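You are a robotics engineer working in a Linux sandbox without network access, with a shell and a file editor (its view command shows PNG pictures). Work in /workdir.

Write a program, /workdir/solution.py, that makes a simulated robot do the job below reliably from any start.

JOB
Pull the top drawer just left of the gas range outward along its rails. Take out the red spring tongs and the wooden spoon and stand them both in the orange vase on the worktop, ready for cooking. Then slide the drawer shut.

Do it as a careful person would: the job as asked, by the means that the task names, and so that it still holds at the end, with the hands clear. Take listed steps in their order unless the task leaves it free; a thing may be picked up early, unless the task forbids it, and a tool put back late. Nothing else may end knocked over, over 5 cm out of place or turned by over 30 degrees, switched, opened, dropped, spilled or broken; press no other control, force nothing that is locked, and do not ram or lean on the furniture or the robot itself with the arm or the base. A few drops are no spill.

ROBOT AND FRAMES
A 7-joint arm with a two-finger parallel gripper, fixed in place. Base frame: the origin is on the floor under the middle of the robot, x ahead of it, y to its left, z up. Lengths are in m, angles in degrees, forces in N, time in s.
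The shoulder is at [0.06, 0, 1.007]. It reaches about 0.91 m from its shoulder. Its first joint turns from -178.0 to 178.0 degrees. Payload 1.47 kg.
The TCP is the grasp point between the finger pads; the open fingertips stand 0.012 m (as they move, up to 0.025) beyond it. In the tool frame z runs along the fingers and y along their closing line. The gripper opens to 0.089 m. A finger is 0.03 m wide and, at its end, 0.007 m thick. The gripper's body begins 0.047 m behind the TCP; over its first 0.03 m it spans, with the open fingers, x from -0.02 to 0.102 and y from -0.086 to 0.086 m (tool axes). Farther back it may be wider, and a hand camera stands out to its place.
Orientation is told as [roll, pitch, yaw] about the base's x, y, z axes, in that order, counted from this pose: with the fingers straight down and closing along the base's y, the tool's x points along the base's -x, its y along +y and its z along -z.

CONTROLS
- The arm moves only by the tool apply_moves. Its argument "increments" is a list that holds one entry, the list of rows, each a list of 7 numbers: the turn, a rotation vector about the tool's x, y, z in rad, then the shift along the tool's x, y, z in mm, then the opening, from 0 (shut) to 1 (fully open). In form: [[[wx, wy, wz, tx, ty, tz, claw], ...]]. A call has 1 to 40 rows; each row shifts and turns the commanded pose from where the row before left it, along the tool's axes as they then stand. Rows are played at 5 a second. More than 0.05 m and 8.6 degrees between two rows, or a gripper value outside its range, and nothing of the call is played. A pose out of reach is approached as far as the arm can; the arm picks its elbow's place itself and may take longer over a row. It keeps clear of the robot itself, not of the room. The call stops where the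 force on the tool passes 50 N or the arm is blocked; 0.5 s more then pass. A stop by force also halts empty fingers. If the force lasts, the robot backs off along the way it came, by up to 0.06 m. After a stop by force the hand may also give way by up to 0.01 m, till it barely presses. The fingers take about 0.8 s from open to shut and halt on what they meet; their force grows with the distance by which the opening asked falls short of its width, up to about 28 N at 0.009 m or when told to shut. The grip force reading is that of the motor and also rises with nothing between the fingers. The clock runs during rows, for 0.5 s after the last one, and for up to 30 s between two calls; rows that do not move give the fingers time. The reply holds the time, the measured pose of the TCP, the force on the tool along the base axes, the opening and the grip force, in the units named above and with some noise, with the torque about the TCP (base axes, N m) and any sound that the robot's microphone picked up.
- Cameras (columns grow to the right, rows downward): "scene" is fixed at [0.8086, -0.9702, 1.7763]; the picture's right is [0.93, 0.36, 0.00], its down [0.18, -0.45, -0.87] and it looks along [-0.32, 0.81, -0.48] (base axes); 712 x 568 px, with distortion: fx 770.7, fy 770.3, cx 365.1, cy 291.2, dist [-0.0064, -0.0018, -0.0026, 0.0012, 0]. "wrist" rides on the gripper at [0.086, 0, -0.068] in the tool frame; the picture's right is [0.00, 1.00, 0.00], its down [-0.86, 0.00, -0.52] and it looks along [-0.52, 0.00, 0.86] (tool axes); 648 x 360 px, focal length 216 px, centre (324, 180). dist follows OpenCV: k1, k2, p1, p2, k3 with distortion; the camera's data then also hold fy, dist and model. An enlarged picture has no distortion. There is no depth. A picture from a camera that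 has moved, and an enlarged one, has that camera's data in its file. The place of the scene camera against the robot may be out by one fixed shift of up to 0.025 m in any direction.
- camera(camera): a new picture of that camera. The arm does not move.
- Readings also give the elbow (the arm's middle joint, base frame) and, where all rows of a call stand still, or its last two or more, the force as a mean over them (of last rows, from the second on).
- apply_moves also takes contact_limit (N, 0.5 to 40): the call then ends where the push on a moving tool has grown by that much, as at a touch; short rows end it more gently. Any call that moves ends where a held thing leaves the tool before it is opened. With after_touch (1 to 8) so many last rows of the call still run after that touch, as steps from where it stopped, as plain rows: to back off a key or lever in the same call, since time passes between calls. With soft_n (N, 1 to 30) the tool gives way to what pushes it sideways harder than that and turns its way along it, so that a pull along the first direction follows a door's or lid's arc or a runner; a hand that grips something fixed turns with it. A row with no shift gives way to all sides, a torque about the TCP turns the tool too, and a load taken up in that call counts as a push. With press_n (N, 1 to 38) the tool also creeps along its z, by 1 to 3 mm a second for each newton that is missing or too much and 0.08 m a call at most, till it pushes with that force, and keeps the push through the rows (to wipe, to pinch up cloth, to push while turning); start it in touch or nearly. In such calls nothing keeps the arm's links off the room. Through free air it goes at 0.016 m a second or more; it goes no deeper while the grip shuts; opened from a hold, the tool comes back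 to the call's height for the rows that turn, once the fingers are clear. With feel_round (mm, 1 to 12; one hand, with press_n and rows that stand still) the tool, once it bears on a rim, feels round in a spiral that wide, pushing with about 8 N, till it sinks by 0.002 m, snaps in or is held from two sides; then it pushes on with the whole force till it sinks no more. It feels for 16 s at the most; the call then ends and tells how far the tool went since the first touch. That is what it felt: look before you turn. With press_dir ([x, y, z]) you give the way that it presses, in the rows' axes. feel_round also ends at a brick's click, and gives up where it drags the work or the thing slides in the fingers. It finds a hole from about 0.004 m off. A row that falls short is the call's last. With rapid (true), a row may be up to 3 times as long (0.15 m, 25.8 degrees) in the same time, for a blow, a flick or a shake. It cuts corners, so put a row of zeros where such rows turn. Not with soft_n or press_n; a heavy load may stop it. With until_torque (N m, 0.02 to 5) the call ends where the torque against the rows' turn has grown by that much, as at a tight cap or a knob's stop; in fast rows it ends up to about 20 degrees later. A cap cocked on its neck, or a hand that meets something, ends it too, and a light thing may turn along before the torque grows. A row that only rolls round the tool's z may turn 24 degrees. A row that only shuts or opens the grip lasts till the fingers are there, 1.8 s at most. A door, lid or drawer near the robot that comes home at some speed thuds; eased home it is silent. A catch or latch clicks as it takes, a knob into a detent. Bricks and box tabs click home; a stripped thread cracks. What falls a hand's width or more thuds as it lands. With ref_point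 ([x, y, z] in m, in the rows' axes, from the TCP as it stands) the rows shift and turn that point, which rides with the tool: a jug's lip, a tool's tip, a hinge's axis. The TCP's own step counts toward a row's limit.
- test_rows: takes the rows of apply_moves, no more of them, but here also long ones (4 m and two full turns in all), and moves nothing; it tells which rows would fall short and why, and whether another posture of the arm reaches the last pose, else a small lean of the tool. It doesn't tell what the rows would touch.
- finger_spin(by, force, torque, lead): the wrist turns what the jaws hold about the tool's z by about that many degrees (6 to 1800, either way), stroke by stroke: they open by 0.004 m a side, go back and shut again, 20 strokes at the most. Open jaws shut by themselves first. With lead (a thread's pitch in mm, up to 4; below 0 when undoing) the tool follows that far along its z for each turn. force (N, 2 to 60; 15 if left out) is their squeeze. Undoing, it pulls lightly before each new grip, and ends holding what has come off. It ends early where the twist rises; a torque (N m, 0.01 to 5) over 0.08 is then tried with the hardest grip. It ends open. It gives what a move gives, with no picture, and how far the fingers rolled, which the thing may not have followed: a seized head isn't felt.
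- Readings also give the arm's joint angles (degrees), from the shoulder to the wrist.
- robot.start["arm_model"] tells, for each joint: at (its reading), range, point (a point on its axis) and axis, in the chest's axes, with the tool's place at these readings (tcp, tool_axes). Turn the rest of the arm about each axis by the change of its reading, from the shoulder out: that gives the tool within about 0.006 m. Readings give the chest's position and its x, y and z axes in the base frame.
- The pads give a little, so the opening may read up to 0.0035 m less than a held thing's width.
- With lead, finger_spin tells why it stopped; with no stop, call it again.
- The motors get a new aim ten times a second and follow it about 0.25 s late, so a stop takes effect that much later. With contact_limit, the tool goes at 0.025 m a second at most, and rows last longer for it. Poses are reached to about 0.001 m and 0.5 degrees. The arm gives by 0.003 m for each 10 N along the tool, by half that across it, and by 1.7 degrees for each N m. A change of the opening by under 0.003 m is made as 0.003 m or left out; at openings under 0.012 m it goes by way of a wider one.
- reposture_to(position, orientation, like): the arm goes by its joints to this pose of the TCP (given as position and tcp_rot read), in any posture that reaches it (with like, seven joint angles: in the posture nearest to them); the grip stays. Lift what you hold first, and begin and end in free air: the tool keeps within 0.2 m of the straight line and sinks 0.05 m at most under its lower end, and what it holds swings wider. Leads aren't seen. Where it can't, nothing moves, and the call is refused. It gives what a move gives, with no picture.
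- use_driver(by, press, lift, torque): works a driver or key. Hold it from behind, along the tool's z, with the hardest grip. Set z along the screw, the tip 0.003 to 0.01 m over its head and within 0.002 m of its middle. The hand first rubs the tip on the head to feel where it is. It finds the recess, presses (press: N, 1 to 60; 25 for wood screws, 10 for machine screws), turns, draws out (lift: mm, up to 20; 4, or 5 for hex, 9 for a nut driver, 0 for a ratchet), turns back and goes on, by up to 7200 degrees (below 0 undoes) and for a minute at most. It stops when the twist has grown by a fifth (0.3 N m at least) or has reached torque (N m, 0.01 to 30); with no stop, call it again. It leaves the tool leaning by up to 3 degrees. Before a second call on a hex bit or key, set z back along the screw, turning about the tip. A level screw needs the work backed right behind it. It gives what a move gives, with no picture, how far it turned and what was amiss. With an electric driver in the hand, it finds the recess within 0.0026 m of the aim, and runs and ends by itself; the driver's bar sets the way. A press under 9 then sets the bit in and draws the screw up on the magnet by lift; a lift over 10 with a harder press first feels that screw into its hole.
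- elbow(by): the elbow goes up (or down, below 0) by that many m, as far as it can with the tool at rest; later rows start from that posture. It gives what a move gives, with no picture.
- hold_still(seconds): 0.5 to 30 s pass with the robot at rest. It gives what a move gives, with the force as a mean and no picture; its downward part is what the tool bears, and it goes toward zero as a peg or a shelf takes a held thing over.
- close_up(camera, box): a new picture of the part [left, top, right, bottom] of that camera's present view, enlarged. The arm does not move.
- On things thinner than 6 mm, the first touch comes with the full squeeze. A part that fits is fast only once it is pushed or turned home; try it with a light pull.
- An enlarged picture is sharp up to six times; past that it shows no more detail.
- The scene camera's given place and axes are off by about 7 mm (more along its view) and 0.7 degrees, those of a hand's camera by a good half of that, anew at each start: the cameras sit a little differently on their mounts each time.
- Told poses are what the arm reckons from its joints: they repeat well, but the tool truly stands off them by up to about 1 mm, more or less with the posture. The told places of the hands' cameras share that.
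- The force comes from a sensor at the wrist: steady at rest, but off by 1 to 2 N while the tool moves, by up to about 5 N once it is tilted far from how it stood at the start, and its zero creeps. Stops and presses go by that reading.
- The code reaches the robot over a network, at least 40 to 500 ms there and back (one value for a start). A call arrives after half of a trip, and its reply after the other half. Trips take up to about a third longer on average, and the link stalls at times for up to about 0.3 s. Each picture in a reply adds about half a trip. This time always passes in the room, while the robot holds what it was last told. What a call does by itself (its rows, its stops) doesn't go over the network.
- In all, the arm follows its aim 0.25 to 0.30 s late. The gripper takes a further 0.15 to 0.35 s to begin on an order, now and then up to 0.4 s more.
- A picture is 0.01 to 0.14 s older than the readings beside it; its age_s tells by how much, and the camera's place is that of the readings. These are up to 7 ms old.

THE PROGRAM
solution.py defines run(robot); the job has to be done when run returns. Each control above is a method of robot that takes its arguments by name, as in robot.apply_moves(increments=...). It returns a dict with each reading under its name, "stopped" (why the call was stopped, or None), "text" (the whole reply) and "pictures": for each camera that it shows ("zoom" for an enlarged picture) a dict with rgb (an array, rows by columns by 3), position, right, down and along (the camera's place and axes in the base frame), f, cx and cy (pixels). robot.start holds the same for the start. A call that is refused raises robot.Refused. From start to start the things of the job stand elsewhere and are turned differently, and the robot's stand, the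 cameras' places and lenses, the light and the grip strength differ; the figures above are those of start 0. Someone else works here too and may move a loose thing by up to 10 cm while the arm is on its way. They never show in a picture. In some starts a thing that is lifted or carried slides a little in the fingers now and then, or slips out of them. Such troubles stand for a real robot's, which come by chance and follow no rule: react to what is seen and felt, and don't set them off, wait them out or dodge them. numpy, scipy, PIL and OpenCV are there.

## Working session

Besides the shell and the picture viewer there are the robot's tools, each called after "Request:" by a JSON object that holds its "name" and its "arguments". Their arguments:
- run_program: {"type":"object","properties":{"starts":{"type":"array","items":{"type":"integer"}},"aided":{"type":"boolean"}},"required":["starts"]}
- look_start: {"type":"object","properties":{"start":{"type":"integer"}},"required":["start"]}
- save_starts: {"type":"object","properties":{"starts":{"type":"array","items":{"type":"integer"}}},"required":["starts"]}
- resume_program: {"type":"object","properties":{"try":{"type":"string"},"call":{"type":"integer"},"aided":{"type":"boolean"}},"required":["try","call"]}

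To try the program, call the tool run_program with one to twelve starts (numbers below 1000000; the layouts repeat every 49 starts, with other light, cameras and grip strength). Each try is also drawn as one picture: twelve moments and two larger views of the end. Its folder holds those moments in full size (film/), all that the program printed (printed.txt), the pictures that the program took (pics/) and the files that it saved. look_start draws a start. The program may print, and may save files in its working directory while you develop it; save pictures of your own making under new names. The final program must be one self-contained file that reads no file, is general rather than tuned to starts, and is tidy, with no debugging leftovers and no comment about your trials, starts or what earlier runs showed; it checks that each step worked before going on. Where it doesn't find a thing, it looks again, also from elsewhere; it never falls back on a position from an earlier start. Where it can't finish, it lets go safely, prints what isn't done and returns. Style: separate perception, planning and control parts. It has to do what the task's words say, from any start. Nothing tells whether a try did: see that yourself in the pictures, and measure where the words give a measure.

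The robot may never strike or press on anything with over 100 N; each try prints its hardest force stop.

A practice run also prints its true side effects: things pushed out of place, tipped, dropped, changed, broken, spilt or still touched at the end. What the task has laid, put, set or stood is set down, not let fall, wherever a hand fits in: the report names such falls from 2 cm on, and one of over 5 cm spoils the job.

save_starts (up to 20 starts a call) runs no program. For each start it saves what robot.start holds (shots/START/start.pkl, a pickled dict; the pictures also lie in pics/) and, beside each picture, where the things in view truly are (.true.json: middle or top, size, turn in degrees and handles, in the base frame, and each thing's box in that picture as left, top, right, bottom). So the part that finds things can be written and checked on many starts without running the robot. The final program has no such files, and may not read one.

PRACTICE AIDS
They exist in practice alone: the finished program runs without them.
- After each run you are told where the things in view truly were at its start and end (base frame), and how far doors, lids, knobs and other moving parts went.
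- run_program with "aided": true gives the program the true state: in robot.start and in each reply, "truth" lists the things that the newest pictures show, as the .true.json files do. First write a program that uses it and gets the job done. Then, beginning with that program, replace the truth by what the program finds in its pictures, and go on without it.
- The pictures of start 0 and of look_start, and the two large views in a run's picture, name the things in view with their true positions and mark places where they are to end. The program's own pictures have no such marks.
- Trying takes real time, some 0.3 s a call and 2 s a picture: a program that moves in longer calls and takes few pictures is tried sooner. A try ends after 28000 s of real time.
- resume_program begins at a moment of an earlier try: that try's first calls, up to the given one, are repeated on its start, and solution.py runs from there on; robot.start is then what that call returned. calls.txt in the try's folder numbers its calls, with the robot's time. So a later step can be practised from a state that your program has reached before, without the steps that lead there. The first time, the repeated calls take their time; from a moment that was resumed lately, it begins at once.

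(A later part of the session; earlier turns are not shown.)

```bash
cd /workdir && cat src/30_view.py src/32_room.py
```

```text
# ======================================================================
# Perception: pictures
# ======================================================================

def search(score, spans, steps, rounds=4):
    """The numbers within plus or minus the spans that score best, found on ever finer grids, and their score."""
    steps = np.array(steps, float)
    reach = np.round(np.array(spans) / steps)
    best = np.zeros(len(steps))
    for _ in range(rounds):
        axes = [np.arange(-count, count + 1) * step for count, step in zip(reach, steps)]
        trials = best + np.stack(np.meshgrid(*axes), -1).reshape(-1, len(steps))
        scores = np.concatenate([score(part) for part in np.array_split(trials, len(trials) // 500 + 1)])
        best, steps, reach = trials[np.argmax(scores)], steps / 2.5, np.minimum(reach, 2)
    return best, scores.max()


def ramp(values, low, high):
    return np.clip((values - low) / (high - low), 0, 1)


def box_corners(low, high):
    return np.array(list(product(*zip(low, high))), float)


class View:
    """A picture with its camera, and how deep each pixel sees before something known is in the way."""

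    def __init__(self, picture, tool=None, width=None):
        self.rgb = np.asarray(picture["rgb"])
        axes = np.column_stack([picture["right"], picture["down"], picture["along"]])
        self.camera = Pose(np.array(picture["position"], float), Rotation.from_matrix(axes).as_matrix())
        self.focal = np.array([picture["f"], picture.get("fy", picture["f"])], float)
        self.centre = np.array([picture["cx"], picture["cy"]], float) - 0.5
        self.dist = np.array(picture.get("dist", np.zeros(5)), float)
        self.size = np.array(self.rgb.shape[1::-1])
        self.tool, self.width = tool, width
        self.doubt = 0.004 if tool is None else 0.0008
        self.depth = np.full(self.rgb.shape[:2], np.inf, np.float32)

    def correct(self, error):
        """Puts the camera where it truly is: shifted along its own axes and rolled about its line of sight."""
        self.camera = self.camera.carry(Pose(error[:3], turn(error[3] * UP)))

    def project(self, points):
        """Pixels and depths of the points; those behind the camera land far outside the picture."""
        local = self.camera.to_local(points)
        flat = local[..., :2] / np.maximum(local[..., 2:], 1e-4)
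        if self.dist.any():
            k1, k2, p1, p2, k3 = self.dist
            x, y = np.moveaxis(np.clip(flat, -2, 2), -1, 0)
            square = x * x + y * y
            scale = 1 + square * (k1 + square * (k2 + square * k3))
            flat = np.stack([x * scale + 2 * p1 * x * y + p2 * (square + 2 * x * x),
                             y * scale + 2 * p2 * x * y + p1 * (square + 2 * y * y)], -1)
        return np.where(local[..., 2:] > 1e-3, flat * self.focal + self.centre, -1e4), local[..., 2]

    def rays(self, pixels):
        """The way that each pixel's ray goes for one unit of depth."""
        flat = (np.asarray(pixels, float) - self.centre) / self.focal
        return np.concatenate([flat, np.ones_like(flat[..., :1])], -1) @ self.camera.R.T

    def sample(self, image, points):
        """The image's values at the points, and which points the picture shows."""
        pixels, depths = self.project(points)
        inside = ((pixels >= 0) & (pixels <= self.size - 1)).all(-1)
        x, y = np.moveaxis(np.clip(pixels, 0, self.size - 1), -1, 0)
        values = ndimage.map_coordinates(image, [y, x], order=1, mode="nearest")
        return values, inside & (depths < self.depth[(y + 0.5).astype(int), (x + 0.5).astype(int)])

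    def cover_hull(self, corners, depth=None):
        """Notes what a small convex body hides."""
        pixels, depths = self.project(corners)
        if (depths > 0.004).sum() > 2:
            patch = np.zeros(self.depth.shape, np.uint8)
            cv2.fillConvexPoly(patch, cv2.convexHull(np.round(pixels[depths > 0.004]).astype(np.int32)), 1)
            np.minimum(self.depth, depths.min() if depth is None else depth, out=self.depth, where=patch > 0)

    def cover_spheres(self, spheres):
        circle = np.array([heading(angle) for angle in np.arange(10) * np.pi / 5])
        for *centre, radius in spheres:
            self.cover_hull(centre + radius * circle @ tool_axes(centre - self.camera.p, [0.3, 0.2, 1]).T)

    def cover_boxes(self, frame, boxes):
        """Notes what boxes hide, which are told in the frame's axes."""
        rays = self.rays(np.stack(np.meshgrid(*map(np.arange, self.size)), -1)) @ frame.R + 1e-9
        for box in boxes:
            low, high = (np.array(box) - frame.to_local(self.camera.p))[:, None, None] / rays
            enters, leaves = np.minimum(low, high).max(-1), np.maximum(low, high).min(-1)
            np.minimum(self.depth, enters, out=self.depth, where=(enters < leaves) & (enters > 0))

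    def cover_hand(self):
        for corners in finger_hulls(self.width):
            self.cover_hull(self.tool.to_base(corners))

    def cover_tongs(self, pose):
        """Leaves out the pixels of the tongs, whose arms could be taken for the spoon's handle."""
        for side in (-1, 1):
            corners = box_corners((0, -0.005, -0.012), (TONGS.length, 0.005, 0.012))
            corners[:, 1] += side * tongs_spread(corners[:, 0])
            self.cover_hull(pose.to_base(corners), 0.0)

    def cover_vase(self, vase):
        """Leaves out the vase's pixels, against which nothing red or wooden can be told."""
        rings = np.array([[vase + (radius + 0.004) * heading(angle) + height * UP for angle in np.arange(16) * np.pi / 8]
                          for height, radius in VASE_PROFILE])
        for lower, upper in zip(rings, rings[1:]):
            self.cover_hull(np.vstack([lower, upper]), 0.0)

    def cover_kitchen(self, kitchen):
        self.cover_boxes(kitchen.frame, [((WORKTOP_EDGE_U, WORKTOP_END_V, FRONT_TOP_Z), (0.7, 1.5, WORKTOP_Z))])
        self.cover_boxes(kitchen.frame.shifted(-kitchen.pull * kitchen.u), DRAWER_PARTS["front"] + DRAWER_PARTS["walls"])
        self.cover_vase(kitchen.vase)
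        if TONGS.name in kitchen.standing:
            self.cover_tongs(kitchen.standing[TONGS.name].pose)

    @cached_property
    def grey(self):
        return cv2.GaussianBlur(self.rgb.mean(2).astype(np.float32), (0, 0), 0.7)

    @cached_property
    def logs(self):
        """The logarithms of red, green and blue, whose differences do not change with the light's strength."""
        return np.log(cv2.GaussianBlur(self.rgb.astype(np.float32), (0, 0), 0.6) + 5).transpose(2, 0, 1)

    @cached_property
    def warmth(self):
        """How much redder than green each pixel is, beyond what the picture's white surfaces are."""
        red, green, blue = self.logs
        return red - green - np.median((red - green)[blue >= np.percentile(blue, 85)])

    @cached_property
    def orange(self):
        return ramp(self.warmth, 0.14, 0.36) * ramp(self.grey, 12, 25)


def finger_hulls(width):
    """Corners, in the tool frame, of the bodies that the hand camera sees of its own gripper."""
    half, tip = width / 2, fingertip_reach(width)
    hulls = [box_corners((-0.04, -0.04, -0.056), (0.0375, 0.04, -0.0495))]
    for side in (-1, 1):
        hulls += [box_corners((-0.016, half, tip - 0.046), (0.016, half + 0.008, tip + 0.001)) * [1, side, 1],
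                  box_corners((-0.016, half + 0.002, tip - 0.046), (0.017, half + 0.012, tip - 0.018)) * [1, side, 1],
                  box_corners((-0.016, half + 0.003, tip - 0.075), (0.02, half + 0.022, tip - 0.037)) * [1, side, 1],
                  box_corners((-0.016, half + 0.003, tip - 0.075), (0.02, half + 0.04, tip - 0.052)) * [1, side, 1]]
    return hulls


@lru_cache(maxsize=None)
def blank_view(width):
    """What the hand camera could see, in the tool's frame."""
    right, down, along = WRIST_AXES.T
    view = View({"rgb": np.zeros((*WRIST_SIZE[::-1], 3), np.uint8), "position": CAMERA_PLACE,
                 "right": right, "down": down, "along": along,
                 "f": 1.08 * WRIST_FOCAL, "cx": WRIST_SIZE[0] / 2, "cy": WRIST_SIZE[1] / 2},
                Pose(np.zeros(3), np.eye(3)), width)
    view.cover_hand()
    return view


def shown_share(tool, points, width):
    """How many of the points the hand camera would show with the tool at this pose."""
    view = blank_view(round(width, 2))
    return view.sample(view.depth, tool.to_local(points))[1].mean()


class Outline(NamedTuple):
    """Points along edges, each with the direction to the edge's lighter side."""
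    points: np.ndarray
    sides: np.ndarray

    @classmethod
    def of(cls, *edges):
        """From edges given as first point, last point, number of points and direction."""
        return cls(np.vstack([np.linspace(first, last, count) for first, last, count, _ in edges]),
                   np.vstack([np.tile(unit(side), (count, 1)) for _, _, count, side in edges]))

    def flanks(self, reach):
        return np.array([self.points + reach * self.sides, self.points - reach * self.sides])


def contrast(view, image, flanks):
    """How much lighter the image is on the first of flanks[..., 2, point] than on the second; 0 where unseen."""
    values, shown = view.sample(image, flanks)
    return (values[..., 0, :] - values[..., 1, :]) * shown.all(-2), shown.all(-2)


def finger_outline(width):
    half, tip = width / 2 + 0.0005, fingertip_reach(width) - 0.0002
    near, far, back = 0.015, -0.015, half + 0.0065
    one = Outline.of(((near, half + 0.002, tip), (near, back - 0.001, tip), 6, (0, 0, 1)),
                     ((near - 0.004, half, tip), (far + 0.005, half, tip), 8, (0, -1, 0)),
                     ((far, half, tip - 0.006), (far, half, tip - 0.03), 8, (0, -1, 0)),
                     ((near, back, tip - 0.002), (near, back, tip - 0.015), 6, (0, 1, 0)))
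    return Outline(*(np.vstack([part, part * [1, -1, 1]]) for part in one))


def hand_camera_error(views):
    """The hand camera's shift (in its own axes) and roll on its mount, from where it sees the fingers.

    Also tells how clearly the fainter of the two fingers stands out.
    """
    def steps(errors):
        total = 0
        for view in views:
            told = view.camera.to_local(view.tool.to_base(finger_outline(view.width).flanks(0.0005)))
            seen = told - errors[:, None, None, :3]
            seen = seen - errors[:, 3, None, None, None] * np.cross(UP, seen)
            total = total + contrast(view, view.grey, view.camera.to_base(seen))[0]
        return total.reshape(len(errors), 2, -1).mean(-1)

    def score(errors):
        return np.sqrt(np.maximum(steps(errors), 0) + 5).sum(1) * (1 - 150 * (errors ** 2).sum(1))

    error = search(score, [0.011, 0.011, 0.012, 0], [0.0007, 0.0007, 0.002, 1], 1)[0]
    error = error + search(lambda changes: score(error + changes), [0.001, 0.001, 0.002, 0.018], [0.0005, 0.0005, 0.001, 0.006])[0]
    return error, steps(error[None]).min()


# ======================================================================
# Perception: the vase, the worktop and the drawer
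# ======================================================================

VASE_LEVELS = np.linspace(0, VASE_HEIGHT, 30)
VASE_RADII = np.interp(VASE_LEVELS, *VASE_PROFILE.T)


def beside_vase(eye, points, vase):
    """How far the rays from the eye through points[..., point] pass outside the vase; negative if they meet it."""
    rays = unit(points - eye)[..., None, :]
    rings = np.stack(np.broadcast_arrays(vase[..., 0:1], vase[..., 1:2], WORKTOP_Z + VASE_LEVELS), -1) - eye
    rings = rings[..., None, :, :]
    misses = (rings * rays).sum(-1, keepdims=True) * rays - rings
    across = unit(np.cross(rays, UP + 1e-6))
    sideways, upward = (misses * across).sum(-1), (misses * np.cross(across, rays)).sum(-1)
    flattening = np.maximum(np.abs(rays[..., 2]), 0.12)
    scaled = np.hypot(sideways, upward / flattening) + 1e-9
    return ((scaled - VASE_RADII) * scaled / (np.hypot(sideways, upward / flattening ** 2) + 1e-9)).min(-1)


def vase_match(view, vase, shifts, spread):
    """How well the orange in the picture fills the vase's silhouette when that is shifted; 1 at best."""
    middle = np.array([*vase[:2], WORKTOP_Z + VASE_HEIGHT / 2])
    axes = tool_axes(middle - view.camera.p, UP + 0.01)
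    cells = np.arange(-0.15, 0.15, max(0.004, spread / 3))
    points = middle + np.stack(np.meshgrid(cells, cells), -1).reshape(-1, 2) @ axes[:, :2].T
    outside = beside_vase(view.camera.p, points, vase)
    near = np.abs(outside) < spread
    inside = 1 - 2 * ramp(outside[near], -0.002, 0.002)
    values, shown = view.sample(view.orange, points[near] + shifts[:, None])
    return ((2 * values - 1) * inside * shown).sum(1) / np.maximum(shown.sum(1), 0.6 * len(inside))


def fit_vase(view, guess, span):
    """The vase's place on the worktop near the guess, and how well it fits."""
    vase, match = np.array([*guess[:2], WORKTOP_Z]), 0.0
    for span, spread in ((span, 0.03), (0.008, 0.012), (0.003, 0.008)):
        shift, match = search(lambda shifts: vase_match(view, vase, shifts @ np.eye(3)[:2], spread),
                              [span] * 2, [min(span / 3, 0.008)] * 2, 3)
        vase = vase + [*shift, 0]
    return vase, match


def find_vase(view):
    """The place of the orange patch that is most like the vase, or None."""
    _, _, stats, centres = cv2.connectedComponentsWithStats(((view.warmth > 0.5) & (view.grey > 25)).astype(np.uint8))
    largest = [1 + i for i in np.argsort(-stats[1:, cv2.CC_STAT_AREA])[:4] if stats[1 + i, cv2.CC_STAT_AREA] > 150]
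    guesses = [view.camera.p + ray * (WORKTOP_Z + 0.08 - view.camera.p[2]) / min(ray[2], -1e-3)
               for ray in view.rays(centres[largest])]
    fits = [fit_vase(view, guess, 0.07) for guess in guesses if np.linalg.norm(guess[:2]) < 1.3]
    vase, match = max(fits, key=lambda fit: fit[1], default=(None, 0))
    return vase if match > 0.35 else None


def scene_camera_offset(view, vase):
    """How far the scene camera stands off its told place, from where it sees the vase whose place is known."""
    across = tool_axes(vase + VASE_HEIGHT / 2 * UP - view.camera.p, UP)[:, :2].T
    offset, _ = search(lambda shifts: vase_match(view, vase, -shifts @ across, 0.025), [0.06] * 2, [0.006] * 2)
    return offset @ across


WORKTOP_OUTLINE = Outline.of(
    ((WORKTOP_EDGE_U, WORKTOP_END_V + 0.02, WORKTOP_Z), (WORKTOP_EDGE_U, 0.28, WORKTOP_Z), 24, (1, 0, 0)),
    ((0.04, WORKTOP_END_V, WORKTOP_Z), (0.50, WORKTOP_END_V, WORKTOP_Z), 24, (0, 1, 0)))
CUPBOARD_OUTLINE = Outline.of(((FRONT_U[0], -0.18, PLINTH_Z), (FRONT_U[0], 0.6, PLINTH_Z), 12, (-2, 0, 1)),
                              ((FRONT_U[0], WORKTOP_END_V, 0.15), (FRONT_U[0], WORKTOP_END_V, 0.7), 12, (0, 1, 0)))


def on_trial(places, points):
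    """Points told in the kitchen's axes, for each of the kitchen's trial places (x, y and angle)."""
    x, y, angle = places.T.reshape(3, -1, *[1] * (points.ndim - 1))
    u, v, z = np.moveaxis(points, -1, 0)
    return np.stack(np.broadcast_arrays(x + u * np.cos(angle) - v * np.sin(angle),
                                        y + u * np.sin(angle) + v * np.cos(angle), z), -1)


def kitchen_match(view, image, places, reach):
    """How well each trial place explains the light worktop and cupboards beside the dark range and floor."""
    light = np.array([(u, v, WORKTOP_Z) for u in (0.035, 0.12, 0.25, 0.42) for v in (-0.18, -0.1, 0.05, 0.22)])
    dark = np.array([(u, v, WORKTOP_Z + 0.02) for u in (0.07, 0.18, 0.3, 0.45) for v in (-0.26, -0.36, -0.55)])
    match = 0
    for points, sign in ((light, 1), (dark, -1)):
        values, shown = view.sample(image, on_trial(places, points))
        match = match + (sign * (2 * ramp(values, -1.1, -0.4) - 1) * shown).mean(-1)
    front, end = np.split(contrast(view, image, on_trial(places, WORKTOP_OUTLINE.flanks(reach)))[0], 2, -1)
    cupboards = contrast(view, image, on_trial(places, CUPBOARD_OUTLINE.flanks(1.5 * reach)))[0]
    x, y = (view.camera.p[:2] - places[:, :2]).T
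    facing = ramp(x * np.cos(places[:, 2]) + y * np.sin(places[:, 2]), 0.03, -0.08)
    return (match + np.clip(end, -1, 1).mean(-1) + (1 - facing) * np.clip(2 * front, -1, 1).mean(-1)
            + facing * (np.clip(np.minimum(5 * front, 2.5 - 2.5 * front), -1, 1).mean(-1) + np.clip(2 * cupboards, -1, 1).mean(-1)))


def find_kitchen(views, vase):
    """Roughly the kitchen's place (x, y and angle), given that the vase stands on the worktop."""
    images = [np.log(cv2.GaussianBlur(view.grey, (0, 0), 1.2) + 10) for view in views]
    images = [image - np.percentile(image[np.isinf(view.depth)], 92) for view, image in zip(views, images)]

    def score(places, reach):
        return sum(kitchen_match(view, image, places, reach) for view, image in zip(views, images))

    u, v, angle = (axis.ravel() for axis in np.meshgrid(
        np.arange(0.04, 0.60, 0.025), np.arange(-0.17, 0.45, 0.025), np.radians(np.arange(0, 360, 4))))
    places = np.column_stack([vase[0] - u * np.cos(angle) + v * np.sin(angle),
                              vase[1] - u * np.sin(angle) - v * np.cos(angle), angle])
    places = places[places[:, 0] * np.cos(angle) + places[:, 1] * np.sin(angle) > 0.15]
    scores = np.concatenate([score(part, 0.025) for part in np.array_split(places, len(places) // 2000 + 1)])
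    fits = [(search(lambda shifts: score(place + shifts, 0.015), [0.024, 0.024, 0.05], [0.008, 0.008, 0.017], 2), place)
            for place in places[np.argsort(-scores)[:16]]]
    (shift, match), place = max(fits, key=lambda fit: fit[0][1])
    return place + shift, match


def fit_kitchen(view, place, span):
    """The kitchen's place from the worktop's front edge and end, and how clearly each of the two shows."""
    image = np.log(view.grey + 10)
    for image, reach, span, step in ((image, 0.005, span, 0.004), (view.grey / 100, 0.0015, 0.004, 0.001)):
        def steps(places):
            return contrast(view, image, on_trial(places, WORKTOP_OUTLINE.flanks(reach)))[0]

        place = place + search(lambda shifts: steps(place + shifts).mean(-1), [span, span, 2.5 * span], [step, step, 2.5 * step], 3)[0]
    return place, (steps(place[None]) > 0.15).reshape(2, -1).mean(1)


def measure_pull(view, kitchen, span):
    """How far the drawer is out, from the outer edge of its white front, or None if that does not show."""
    flanks = Outline.of(((FRONT_U[0], -0.2, FRONT_TOP_Z), (FRONT_U[0], 0.2, FRONT_TOP_Z), 40, (1, 0, 0))).flanks(0.0015)

    def steps(pulls):
        points = kitchen.frame.to_base(flanks) - pulls[:, :, None, None] * kitchen.u
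        return np.clip(contrast(view, view.logs[2], points)[0], -1, 1)

    pull = kitchen.pull + search(lambda changes: steps(kitchen.pull + changes).mean(-1), [span], [0.001], 2)[0]
    return float(pull[0]) if (steps(pull[None]) > 0.3).sum() >= 12 else None
```

```bash
cd /workdir && cat src/34_things.py; cat dev/spy.py dev/p9.py dev/cases.py dev/plan_all.py dev/states.py
```

```text
# ======================================================================
# Perception: the utensils
# ======================================================================

class Looks:
    """How a utensil is told in a picture.

    Its coloured parts are strips of ribs (x, y, z, half the width, half the height) and ends (x, y, z, way outward,
    weight). The colour is a function of the logarithms of red, green and blue that is higher on it than around it,
    by about the step.
    """

    def __init__(self, strips, ends, colour, step):
        self.ribs, self.ends = np.vstack(strips), np.array(ends, float)
        self.slopes = np.vstack([np.gradient(strip, strip[:, 0], axis=0) for strip in strips])
        self.colour, self.step = colour, step


def strip(x, half_width, half_height, y=0.0, z=0.0):
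    return np.column_stack(np.broadcast_arrays(x, y, z, half_width, half_height))


def oval(x, middle, half_length):
    return np.sqrt(1 - ((x - middle) / half_length) ** 2)


def spoon_looks():
    handle, bowl = np.arange(0.012, 0.21, 0.008), np.arange(0.224, 0.295, 0.007)
    radius = 0.0064 - 0.0078 * handle
    return Looks([strip(handle, radius, radius), strip(bowl, 0.024 * oval(bowl, 0.257, 0.042), 0.005, z=0.003)],
                 [(0.0, 0, 0, -1, 4), (0.299, 0, 0.004, 1, 3)],
                 lambda red, green, blue: red - (green + blue) / 2 - 3 * ramp(red - green, 0.8, 1.3), 0.15)


def tongs_looks():
    arm, paddle = np.arange(0.05, 0.18, 0.009), np.arange(0.236, 0.275, 0.006)
    strips = [strip(x, 0.002, half_height, side * tongs_spread(x)) for side in (-1, 1)
              for x, half_height in ((arm, 0.0095), (paddle, 0.015 * oval(paddle, 0.258, 0.028)))]
    ends = [(x, side * tongs_spread(x), 0, way, 1.5) for x, way in ((0.184, 1), (0.228, -1), (0.28, 1)) for side in (-1, 1)]
    return Looks(strips + [strip([0.006, 0.0225], [0.007, 0.008], [0.003, 0.009])], ends + [(0.0, 0, 0, -1, 3)],
                 lambda red, green, blue: red - green, 0.45)


def turner_looks():
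    return Looks([strip(np.arange(0.015, 0.12, 0.008), 0.010, 0.008), strip(np.arange(0.13, 0.225, 0.012), 0.0045, 0.003),
                  strip(np.arange(0.25, 0.32, 0.008), 0.036, 0.002)],
                 [(-0.002, 0, 0, -1, 4), (0.326, 0, 0, 1, 2)], lambda red, green, blue: blue - 1.5 * red, 0.35)


LOOKS = {SPOON.name: spoon_looks(), TONGS.name: tongs_looks(), TURNER.name: turner_looks()}


def rib_spans(ribs, eye):
    """The direction across each rib as it is seen from the eye, and half its width that way."""
    across = unit(np.cross(eye - ribs[:, :3], [1, 0, 0]))
    return across, np.linalg.norm(across[..., 1:] * ribs[:, 3:], axis=-1, keepdims=True)


class Sighting(NamedTuple):
    """A utensil's pose, with the weight of its marks that show clearly and of those that could."""
    pose: Pose
    clear: float
    shown: float

    @property
    def sure(self):
        return self.clear > max(0.45 * self.shown, 8)

    @property
    def merit(self):
        return self.clear - 0.55 * self.shown


class Matcher:
    """Fits poses of one kind of utensil to pictures. A posing is a function that makes poses of rows of numbers."""

    def __init__(self, kind, views):
        self.kind, self.looks, self.views = kind, LOOKS[kind.name], views
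        self.images = [self.looks.colour(*view.logs) for view in views]

    def _marks(self, view, image, p, R, slack):
        """For each pose, the weight of the ribs and ends that show clearly, and the weight of those that could."""
        ribs, ends = self.looks.ribs, self.looks.ends
        eye = np.einsum("ni,nij->nj", view.camera.p - p, R)[:, None]
        centres, (across, half) = ribs[:, :3], rib_spans(ribs, eye)
        slack = max(slack, 1.2 * np.linalg.norm(eye[0, 0] - centres.mean(0)) / view.focal[0])
        pairs = [[centres + side * across * np.maximum(half - slack, 0), centres + side * across * (half + slack)]
                 for side in (-1, 1)]
        tips, outward = ends[:, :3], 1.3 * slack * np.outer(ends[:, 3], [1, 0, 0])
        pairs.append([np.broadcast_to(tips + sign * outward, (len(p), *tips.shape)) for sign in (-1, 1)])
        flanks = np.stack([np.concatenate(part, 1) for part in zip(*pairs)], 1)
        steps, shown = contrast(view, image, flanks @ R.transpose(0, 2, 1)[:, None] + p[:, None, None])
        left, right, tip = np.split(np.tanh(steps / self.looks.step), [len(ribs), 2 * len(ribs)], 1)
        left_shown, right_shown, tip_shown = np.split(shown, [len(ribs), 2 * len(ribs)], 1)
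        squareness = 1 - unit(eye - np.vstack([centres, tips]))[..., 0] ** 2
        weights = squareness * np.hstack([2.0 * (left_shown & right_shown), ends[:, 4] * tip_shown])
        clear = np.hstack([np.minimum(left, right) + 0.25 * np.abs(left - right), tip])
        return (weights * clear).sum(1), weights.sum(1)

    def evidence(self, p, R, slack, shifts=None):
        shifts = np.zeros((len(self.views), 3)) if shifts is None else shifts
        return np.sum([self._marks(view, image, p + shift, R, slack)
                       for view, image, shift in zip(self.views, self.images, shifts)], 0)

    def sighting(self, posing, numbers, shifts=None):
        p, R = posing(numbers[None])
        return Sighting(Pose(p[0], R[0]), *map(float, self.evidence(p, R, 0.003, shifts)[:, 0]))

    def fit(self, posing, spans, steps, doubt=1.0, reach=2):
        """The numbers within the spans that fit best, found on grids."""
        spans, steps, best, usual = np.array(spans), np.array(steps), np.zeros(len(spans)), 0.5

        def score(numbers, slack):
            clear, shown = self.evidence(*posing(numbers), slack)
            return clear - usual * shown - doubt * ((numbers / spans) ** 2).sum(1)

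        for slack, span, step in ((0.003, spans, steps), (0.0012, reach ** 2 * steps / 2, steps / 2)):
            best = best + search(lambda changes: score(best + changes, slack), span, step, 2)[0]
            clear, shown = self.evidence(*posing(best[None]), 0.0012)
            usual = 0.85 * clear[0] / max(shown[0], 1)
        return best

    def _edges(self, view, image, pose, reach):
        """Points of the outline in the utensil's frame, each with the plane through the camera in which it shows.

        A plane is given by its normal, which is the longer the more exactly the edge can be told.
        """
        looks, eye = self.looks, pose.to_local(view.camera.p)
        here, next_to = (np.vstack([ribs[:, :3] + side * np.multiply(*rib_spans(ribs, eye)) for side in (-1, 1)])
                         for ribs in (looks.ribs, looks.ribs + 0.001 * looks.slopes))
        across = rib_spans(looks.ribs, eye)[0]
        points = np.vstack([here, looks.ends[:, :3]])
        tangents = np.vstack([next_to - here, np.cross(looks.ends[:, :3] - eye, [1, 0, 0])])
        outward = np.vstack([-across, across, np.outer(looks.ends[:, 3], [2, 0, 0])])
        pixel = np.linalg.norm(eye - points, axis=1) / view.focal[0]
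        offsets = np.linspace(-reach, reach, 41)
        tried = points[:, None] + offsets[:, None] * outward[:, None]
        flank = (np.maximum(pixel, 0.0004)[:, None] * outward)[:, None]
        steps, shown = contrast(view, image, pose.to_base(np.stack([tried - flank, tried + flank], 1)))
        best = np.argmax(steps * (1 - 0.3 * (offsets / reach) ** 2), 1)
        normals = unit(np.cross(tried[np.arange(len(points)), best] - eye, tangents))
        clarity = ramp(steps.max(1) / looks.step, 0.25, 0.8) * shown.all(1)
        return points, normals @ pose.R.T * (clarity / np.hypot(0.0007, 0.7 * pixel))[:, None]

    def refine(self, posing, numbers, doubts):
        """The Sighting that the edges near the outline make of the numbers, each expected within its doubt of zero.

        Each camera is allowed to be a little off its place, too.
        """
        doubts = np.concatenate([doubts, np.repeat([view.doubt for view in self.views], 3)])
        count, state = len(numbers), np.pad(numbers, (0, 3 * len(self.views)))

        def poses(state):
            p, R = posing(state[None, :count])
            return [Pose(p[0] + shift, R[0]) for shift in state[count:].reshape(-1, 3)]

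        def misses(state, edges):
            parts = [np.arcsinh(((pose.to_base(points) - view.camera.p) * normals).sum(1))
                     for view, pose, (points, normals) in zip(self.views, poses(state), edges)]
            return np.concatenate(parts + [state / doubts])

        for reach, doubted in ((0.004, 1.5), (0.003, 0.5), (0.002, 0)):
            edges = [self._edges(view, image, pose, reach + doubted * view.doubt)
                     for view, image, pose in zip(self.views, self.images, poses(state))]
            state = least_squares(misses, state, x_scale=doubts, ftol=1e-3, args=(edges,)).x
        return self.sighting(posing, state[:count], state[count:].reshape(-1, 3))


def fit_lying(matcher, thing, span, place=None):
    """A lying utensil's pose near the one given, which may shift by the span and turn about a place along it."""
    pivot = np.array([thing.kind.length / 2 if place is None else place, 0, 0])

    def posing(numbers):
        R = turn(numbers[:, 2:] * UP) @ thing.pose.R
        return thing.pose.to_base(pivot + np.pad(numbers[:, :2], ((0, 0), (0, 1)))) - R @ pivot, R

    return matcher.sighting(posing, matcher.fit(posing, [3 * span, span, 6 * span], [0.004, 0.002, 0.016]))


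def ridge_marks(maps, shift, step):
    """From -1 to 1, how far each cell of the maps stands out from the two that lie the shift away; 0 where unseen."""
    marks = 0
    for values, shown in maps:
        sides = np.maximum(np.roll(values, shift, (0, 1)), np.roll(values, -shift, (0, 1)))
        raised = cv2.dilate(ramp(values - sides, 0, step).astype(np.float32), np.ones((3, 3)))
        marks = marks + (2 * raised - 1) * (shown & np.roll(shown, shift, (0, 1)) & np.roll(shown, -shift, (0, 1)))
    return marks


def find_lying(views, kind, kitchen, support):
    """The surest Sighting of a utensil that lies on the drawer's floor or on the worktop, or None."""
    if support == "floor":
        level, low, high = TRAY_FLOOR_Z, (TRAY_U - kitchen.pull, -TRAY_HALF), (0.56 - kitchen.pull, TRAY_HALF)
    else:
        level, low, high = WORKTOP_Z, (-0.1, WORKTOP_END_V - 0.1), (0.62, 0.5)
    cell, matcher = 0.002, Matcher(kind, views)
    cells = np.stack(np.meshgrid(*(np.arange(first - 0.02, last + 0.02, cell) for first, last in zip(low, high))), -1)
    points = kitchen.frame.to_base(np.pad(cells, ((0, 0), (0, 0), (0, 1)), constant_values=level + kind.rest))
    maps = [view.sample(image, points) for view, image in zip(views, matcher.images)]
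    ribs = matcher.looks.ribs[matcher.looks.ribs[:, 3] <= 0.01]
    spots = np.vstack([ribs[:, :2], [(-0.012, 0), (-0.02, 0), (-0.028, 0)]]) - (kind.length / 2, 0)
    weights = np.concatenate([np.ones(len(ribs)), np.full(3, -0.5)])
    flank, reach = max(np.median(ribs[:, 3]) + 0.005, 0.01), int((kind.length / 2 + 0.035) / cell)
    guesses = []
    for angle in np.radians(np.arange(0, 360, 3)):
        axes = turn(angle * UP)[:2, :2]
        marks = ridge_marks(maps, np.round(axes[::-1, 1] * flank / cell).astype(int), matcher.looks.step)
        kernel = np.zeros((2 * reach + 1,) * 2, np.float32)
        columns, rows = np.round(spots @ axes.T / cell).astype(int).T + reach
        np.add.at(kernel, (rows, columns), weights)
        room = np.abs(axes[:, 0]) * (kind.length / 2 - 0.012)
        fits = ((cells > low + room) & (cells < high - room)).all(-1)
        scores = np.where(fits, cv2.filter2D(marks, -1, kernel, borderType=cv2.BORDER_CONSTANT), 0)
        best = np.unravel_index(np.argmax(scores), scores.shape)
        guesses.append((scores[best], angle, points[best]))
    peaks = [guess for before, guess, after in zip(guesses[-1:] + guesses, guesses, guesses[1:] + guesses)
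             if guess[0] >= max(before[0], after[0], 2)]
    sightings = [fit_lying(matcher, Thing.lying(kind, middle, kitchen.angle + angle, level), 0.008)
                 for _, angle, middle in sorted(peaks, key=lambda guess: -guess[0])[:5]]
    return max((sighting for sighting in sightings if sighting.sure), key=lambda sighting: sighting.merit, default=None)


def fit_held(views, kind, tool, held):
    """The Sighting of a utensil that may have slid along the pads, or swivelled between them, since it was gripped."""
    pinch = np.array([0.0, 0.0, held.to_base([np.dot(-held.p, held.R[:, 0]), 0, 0])[2]])
    axis = held.R[:, 0]

    def posing(numbers):
        slide, sink, swivel, aside, skew, roll = np.pad(numbers, ((0, 0), (0, 6 - numbers.shape[1]))).T[..., None]
        turns = turn(swivel * [0, 1, 0]) @ turn(skew * held.R[:, 2] + roll * axis)
        p = pinch + sink * UP + aside * [0, 1, 0] + (turns @ (held.p + slide * axis - pinch)[..., None])[..., 0]
        return tool.to_base(p), tool.R @ turns @ held.R

    guesses = [np.zeros(3)] + [Matcher(kind, [view]).fit(posing, [0.06, 0.009, 0.5], [0.005, 0.003, 0.025], 4.0) for view in views]
    matcher, doubts = Matcher(kind, views), [0.015, 0.0015, 0.1, 0.0005, 0.02, 0.02 if kind is TONGS else 0.15]
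    sightings = [matcher.refine(posing, np.pad(guess, (0, 3)), doubts) for guess in guesses]
    expected = tool.to_base(held.p)
    return max(sightings, key=lambda sighting: sighting.merit - 60 * np.linalg.norm(sighting.pose.p - expected))


def disc(radius, step):
    """Points of a square grid that lie within the radius."""
    cells = np.arange(-radius // step, radius // step + 2) * step
    return [(x, y) for x, y in product(cells, cells) if np.hypot(x, y) <= radius]


def standing_poses(vase, numbers):
    """Poses of a utensil in the vase, from its offsets at the neck and at the foot, its foot's rise and its roll."""
    neck = np.column_stack([vase[:2] + numbers[:, :2], np.full(len(numbers), VASE_NECK_Z)])
    foot = np.column_stack([vase[:2] + numbers[:, 2:4], VASE_FLOOR_Z + numbers[:, 4]])
    axis = unit(neck - foot)
    side = unit(np.cross(axis, [1, 0, 0]))
    return foot, turn(numbers[:, 5:] * axis) @ np.stack([axis, side, np.cross(axis, side)], -1)


def find_standing(views, kind, vase):
    """The Sighting of a utensil that stands in the vase, or None."""
    matcher = Matcher(kind, views)
    rolls = np.radians(np.arange(0, 180, 30 if kind is SPOON else 12))
    trials = np.array([(*neck, *foot, rise, roll) for neck, foot, rise, roll
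                       in product(disc(kind.prop + 0.003, 0.006), disc(0.033, 0.009), (0.0, 0.025), rolls)])
    clear, shown = np.concatenate([matcher.evidence(*standing_poses(vase, part), 0.006)
                                   for part in np.array_split(trials, len(trials) // 400)], 1)
    steps = np.array([0.003, 0.003, 0.005, 0.005, 0.008, 0.1])
    posing = partial(standing_poses, vase)
    doubts = [kind.prop / 2, kind.prop / 2, 0.02, 0.02, 0.01, 10]
    sightings = [matcher.refine(posing, trial + matcher.fit(lambda numbers: posing(trial + numbers), steps, steps, 0.1, 1), doubts)
                 for trial in trials[np.argsort(0.3 * shown - clear)[:4]]]
    return max((sighting for sighting in sightings if sighting.sure), key=lambda sighting: sighting.merit, default=None)


def find_each(kinds, views, find):
    """The utensils, by name, that the function finds; the tongs' pixels are left out for those after them."""
    things = {}
    for kind in kinds:
        sighting = find(views, kind)
        if sighting:
            things[kind.name] = Thing(kind, sighting.pose)
            for view in views if kind is TONGS else ():
                view.cover_tongs(sighting.pose)
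    return things



import pickle as _pickle, time as _time
_LOG=[]
def log(*a): _LOG.append(' '.join(str(x) for x in a))
class Spy:
    """dev only: logs every call"""
    def __init__(s,robot):
        s._r=robot; s.start=robot.start; s.Refused=robot.Refused; s.log=[('start',{},robot.start)]; s.truth={}; s._t(robot.start); s.n=0; s.cpu=_time.process_time()
    def _t(s,rep):
        for t in rep.get('truth',[]) or []: s.truth[t['name']]=t
    def __getattr__(s,name):
        f=getattr(s._r,name)
        def g(**kw):
            cpu=_time.process_time()-s.cpu
            try: rep=f(**kw)
            except s.Refused as e:
                log('  REFUSED',name,e,np.round(kw.get('like',[]),0)); raise
            s.cpu=_time.process_time()
            s.n+=1; s._t(rep); s.log.append((name,kw,rep))
            if 'position' in rep and name not in('camera','close_up'):
                log('  #%d %s t%.0f'%(s.n,name[:5],rep['t']),'cpu%.0f'%cpu if cpu>2 else '',rep['position'],'F',rep['force'],'w',rep['grip_width'],'q',np.round(rep['joint angles']).astype(int).tolist(),('dq%.0f'%np.abs(np.array(kw['like'])-rep['joint angles']).max()) if 'like' in kw else '',{k:v for k,v in kw.items() if k in('contact_limit','soft_n')} or '','STOP '+rep['stopped'][:110] if rep['stopped'] else '',[l for l in rep['text'].split('\n') if 'sound' in l or 'heard' in l] or '')
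            return rep
        return g
    def save(s):
        _pickle.dump(s.log,open('log.pkl','wb')); open('calls.log','w').write('\n'.join(_LOG)+'\n')

# ---- dev tracing only (truth is read for the log, never used by the program)
def true_thing(T,kind):
    t=T.get(kind.name)
    if not t: return None
    a=np.radians(t['yaw']); c=np.array(t['centre'])
    if kind is TONGS:
        h=np.array(t['handles'][0]); s=np.sign((h-c)@heading(a+np.pi/2))
        c=c+s*.0125*heading(a+np.pi/2)-.009*heading(a)
    return Thing.lying(kind,c,a,WORKTOP_Z if c[2]>.9 else TRAY_FLOOR_Z)
def gdesc(g):
    c=g.tool.p+g.tool.R[:,2]*g.tool.p[2]/-g.tool.R[2,2]; z=g.held.R[:,0]
    return 'L%.0f t%.0f c%d r%.0f'%(c[0]*1e3,np.degrees(np.arcsin(-z[2])),np.sign(z[0]),np.degrees(np.arccos(np.clip(g.tool.R[:,1]@g.held.R[1],-1,1))))
def mm(x): return np.round(np.array(x)*1000).astype(int).tolist()
_print=print
def print(*a,**k): log('PRINT',*a); _print(*a,end=' | ')
def _wrap(cls,name,after=None,before=None):
    f=getattr(cls,name)
    def g(s,*a,**k):
        log('>',name,*([before(s,*a)] if before else []))
        try: r=f(s,*a,**k)
        except (Mishap,Trouble) as e: log('<',name,'RAISES',e); raise
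        if after:
            try: log('<',name,after(s,r,*a))
            except Exception as e: log('<',name,'logerr',repr(e))
        return r
    setattr(cls,name,g)
def _T(s): return s.hand.robot.truth
def _a_survey(s,r):
    k=s.kitchen; d=_T(s)['pan cabinet right drawer']; u=-unit(d['axis'])
    return 'kitchen err',mm(k.frame.to_local(d['handles'][0])[:2]),round(np.degrees(np.cross(u,k.u)[2]),2),'vase',mm((k.vase-_T(s)['vase']['centre'])[:2]),'cam',mm(s.cameras.wrist_error),'scene',mm(s.cameras.scene_offset)
def _a_look(s,r,support,wanted):
    k=s.kitchen; out=[support,'pull %.3f true %.3f'%(k.pull,_T(s)['pan cabinet right drawer']['now'])]
    for n,th in k.lying.items():
        t=true_thing(_T(s),th.kind); e=t.pose.to_local(th.ends)-[[0,0,0],[th.kind.length,0,0]]
        out.append('%s %s tilt%s at %s'%(n[:3],mm([e[0,0],e[0,1],e[1,1]]),_T(s)[n]['tilt'],np.round(k.frame.to_local(t.ends)[:,:2].ravel(),2).tolist()))
    return 'FOUND' if r else 'NONE',out
def _b_carry(s,thing,move):
    d=('stand' if not move.laid else 'lay' if move.carry else 'drag')+' '+gdesc(move.grip); _print(thing.kind.name[0].upper()+':'+d.split(' c')[0],end=' '); return thing.kind.name,d,'cost %.1f %.1f'%(move.pick.cost,move.put.cost)
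def _a_held(s,r,kind,grip,scene):
    tool=s.hand.pose; p=tool.carry(r.held); t=_T(s)[kind.name]
    return 'UNSURE' if r is grip else '','foot moved',mm(r.held.p-grip.held.p),'foot-vase',mm(p.p-s.kitchen.vase),'true handle in model',mm(p.to_local(t['handles'][0])),'true foot z',t['foot_top_z'][0]
def _a_check(s,r):
    k=s.kitchen; return [(n[:3],'foot',mm(th.pose.p-k.vase),'handle',mm(th.pose.to_local(_T(s)[n]['handles'][0])),_T(s)[n]['foot_top_z']) for n,th in k.standing.items()]
_wrap(Job,'survey',_a_survey); _wrap(Job,'look_over',_a_look); _wrap(Job,'carry_out',None,_b_carry); _wrap(Job,'held_now',_a_held); _wrap(Job,'check_vase',_a_check)
_wrap(Job,'aim',lambda s,r,*a:mm(r)); _wrap(Job,'track_vase',lambda s,r,*a:(r and round(r,3),mm((s.kitchen.vase-_T(s)['vase']['centre'])[:2])))
_wrap(Job,'slide_once',lambda s,r,p:'goal %.3f pull %.3f'%(p.goal,s.kitchen.pull)); _wrap(Job,'try_to_stand',lambda s,r,*a:(r[1],r[1] or _print('(retry)',end=' '))[0])
for _n in ('lift','lay','drag','set_aside','withdraw','press_home'): _wrap(Job,_n)
_STATES=[]
def _state(what,k,q,**more):
    pl=lambda D:{n:(t.pose.p,t.pose.R) for n,t in D.items()}
    _STATES.append(dict(what=what,place=k.place,vase=k.vase,pull=k.pull,lying=pl(k.lying),standing=pl(k.standing),snags=k.snags,q=q,line=len(_LOG),**more))
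_nm=UtensilPlanner.next_move
def _nm2(s,now,thing):
    _state('move',s.motion.kitchen,now,kind=thing.kind.name); r=_nm(s,now,thing); _STATES[-1]['ok']=bool(r); return r
UtensilPlanner.next_move=_nm2
_sh=stand_held
def stand_held(m,now,kind,grip):
    _state('held',m.kitchen,now,kind=kind.name,grip=(tuple(grip.tool),tuple(grip.held),*grip[2:])); r=_sh(m,now,kind,grip); _STATES[-1]['ok']=bool(r); return r
_run=run
def run(robot):
    robot=Spy(robot)
    try: _run(robot)
    except Exception:
        import traceback; log(traceback.format_exc()); _print(traceback.format_exc()[-700:])
    finally: robot.save(); _pickle.dump(_STATES,open('states.pkl','wb'))
exec(open('/workdir/dev/lib.py').read())
import time
SUR={int(k):v for k,v in json.load(open('/workdir/dev/survey.json')).items()}
def case(s):
    k=true_kitchen(s); st=start_of(s%49); arm=Arm(st); m=Motion(arm,k,np.array(st['pictures']['scene']['position'])); k.pull=min(.39,widest_pull(k,.006))
    d=SUR.get(s)
    if not d or 'tongs' not in d:
        keys=[x for x in sorted(SUR) if 'tongs' in SUR[x]]; d=SUR[keys[s%len(keys)]]
    T={}
    for kind in (TONGS,SPOON,TURNER):
        u,v,yaw=d[kind.name]; a=k.angle+np.radians(yaw); c=k.at(u-k.pull,v,0)
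        if kind is TONGS: c=c-.014*heading(a+np.pi/2)-.0065*heading(a)
        T[kind.name]=Thing.lying(kind,c,a,TRAY_FLOOR_Z); k.lying[kind.name]=T[kind.name]
    return k,m,T,np.radians(st['joint angles']),d
def gdesc(g):
    c=g.tool.p+g.tool.R[:,2]*g.tool.p[2]/-g.tool.R[2,2]
    return 'L%.3f y%+.2f tilt%+.0f cam%+d roll%+.0f'%(c[0],c[1],np.degrees(np.arcsin(-g.tool.R[0,2])),np.sign(g.tool.R[0,0]),np.degrees(np.arctan2(g.tool.R[1,2],-g.tool.R[2,2])))
def gdesc(g):
    c=g.tool.p+g.tool.R[:,2]*g.tool.p[2]/-g.tool.R[2,2]; z=g.held.R[:,0]
    return 'L%.0f y%.0f t%.0f c%d r%.0f'%(c[0]*1e3,c[1]*1e3,np.degrees(np.arcsin(-z[2])),np.sign(z[0]),np.degrees(np.arccos(np.clip(g.tool.R[:,1]@g.held.R[1],-1,1))))
exec(open('/workdir/dev/cases.py').read())
for s in map(int,sys.argv[1:]):
    k,m,T,q,d=case(s); out=[]; 
    for kind in (TONGS,SPOON):
        t0=time.time(); P=UtensilPlanner(m,kind); th=T[kind.name]; msg=[]
        for _ in range(5):
            mv=P.next_move(q,th)
            if not mv: msg.append('NONE'); break
            msg.append(('stand' if not mv.laid else 'lay' if mv.carry else 'drag')+' '+gdesc(mv.grip)+' %.1f/%.1f'%(mv.pick.cost,mv.put.cost)); q=mv.put.last
            if not mv.laid:
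                p=mv.put.way_in[-1].carry(mv.grip.held); k.standing[kind.name]=Thing(kind,p)
                w=k.vase+np.arange(.03,.3,.04)[:,None]*UP; msg.append('hid%.1f'%m.hidden_share(mv.put.postures[HOVER_STEP][None],hand_shape(.01),w)[0]); break
            th=mv.laid; k.lying[kind.name]=th
        out.append('%s %.0fs: '%(kind.name[0],time.time()-t0)+', '.join(msg))
        del k.lying[kind.name]
    print(s,' | '.join(out),flush=True)
exec(open('/workdir/dev/cases.py').read())
KINDS={k.name:k for k in (TONGS,SPOON,TURNER)}
def states(run): return pickle.load(open(f'/workdir/runs/{run}/states.pkl','rb'))
def restore(run,S):
    s=int(run.split('start')[1]); st=start_of(s%49); k=Kitchen(S['place'],S['vase']); k.pull=S['pull']; k.snags=S['snags']
    k.lying={n:Thing(KINDS[n],Pose(*p)) for n,p in S['lying'].items()}; k.standing={n:Thing(KINDS[n],Pose(*p)) for n,p in S['standing'].items()}
    m=Motion(Arm(st),k,np.array(st['pictures']['scene']['position'])); g=S.get('grip')
    return k,m,S['q'],KINDS[S['kind']],g and Grip(Pose(*g[0]),Pose(*g[1]),*g[2:])
```

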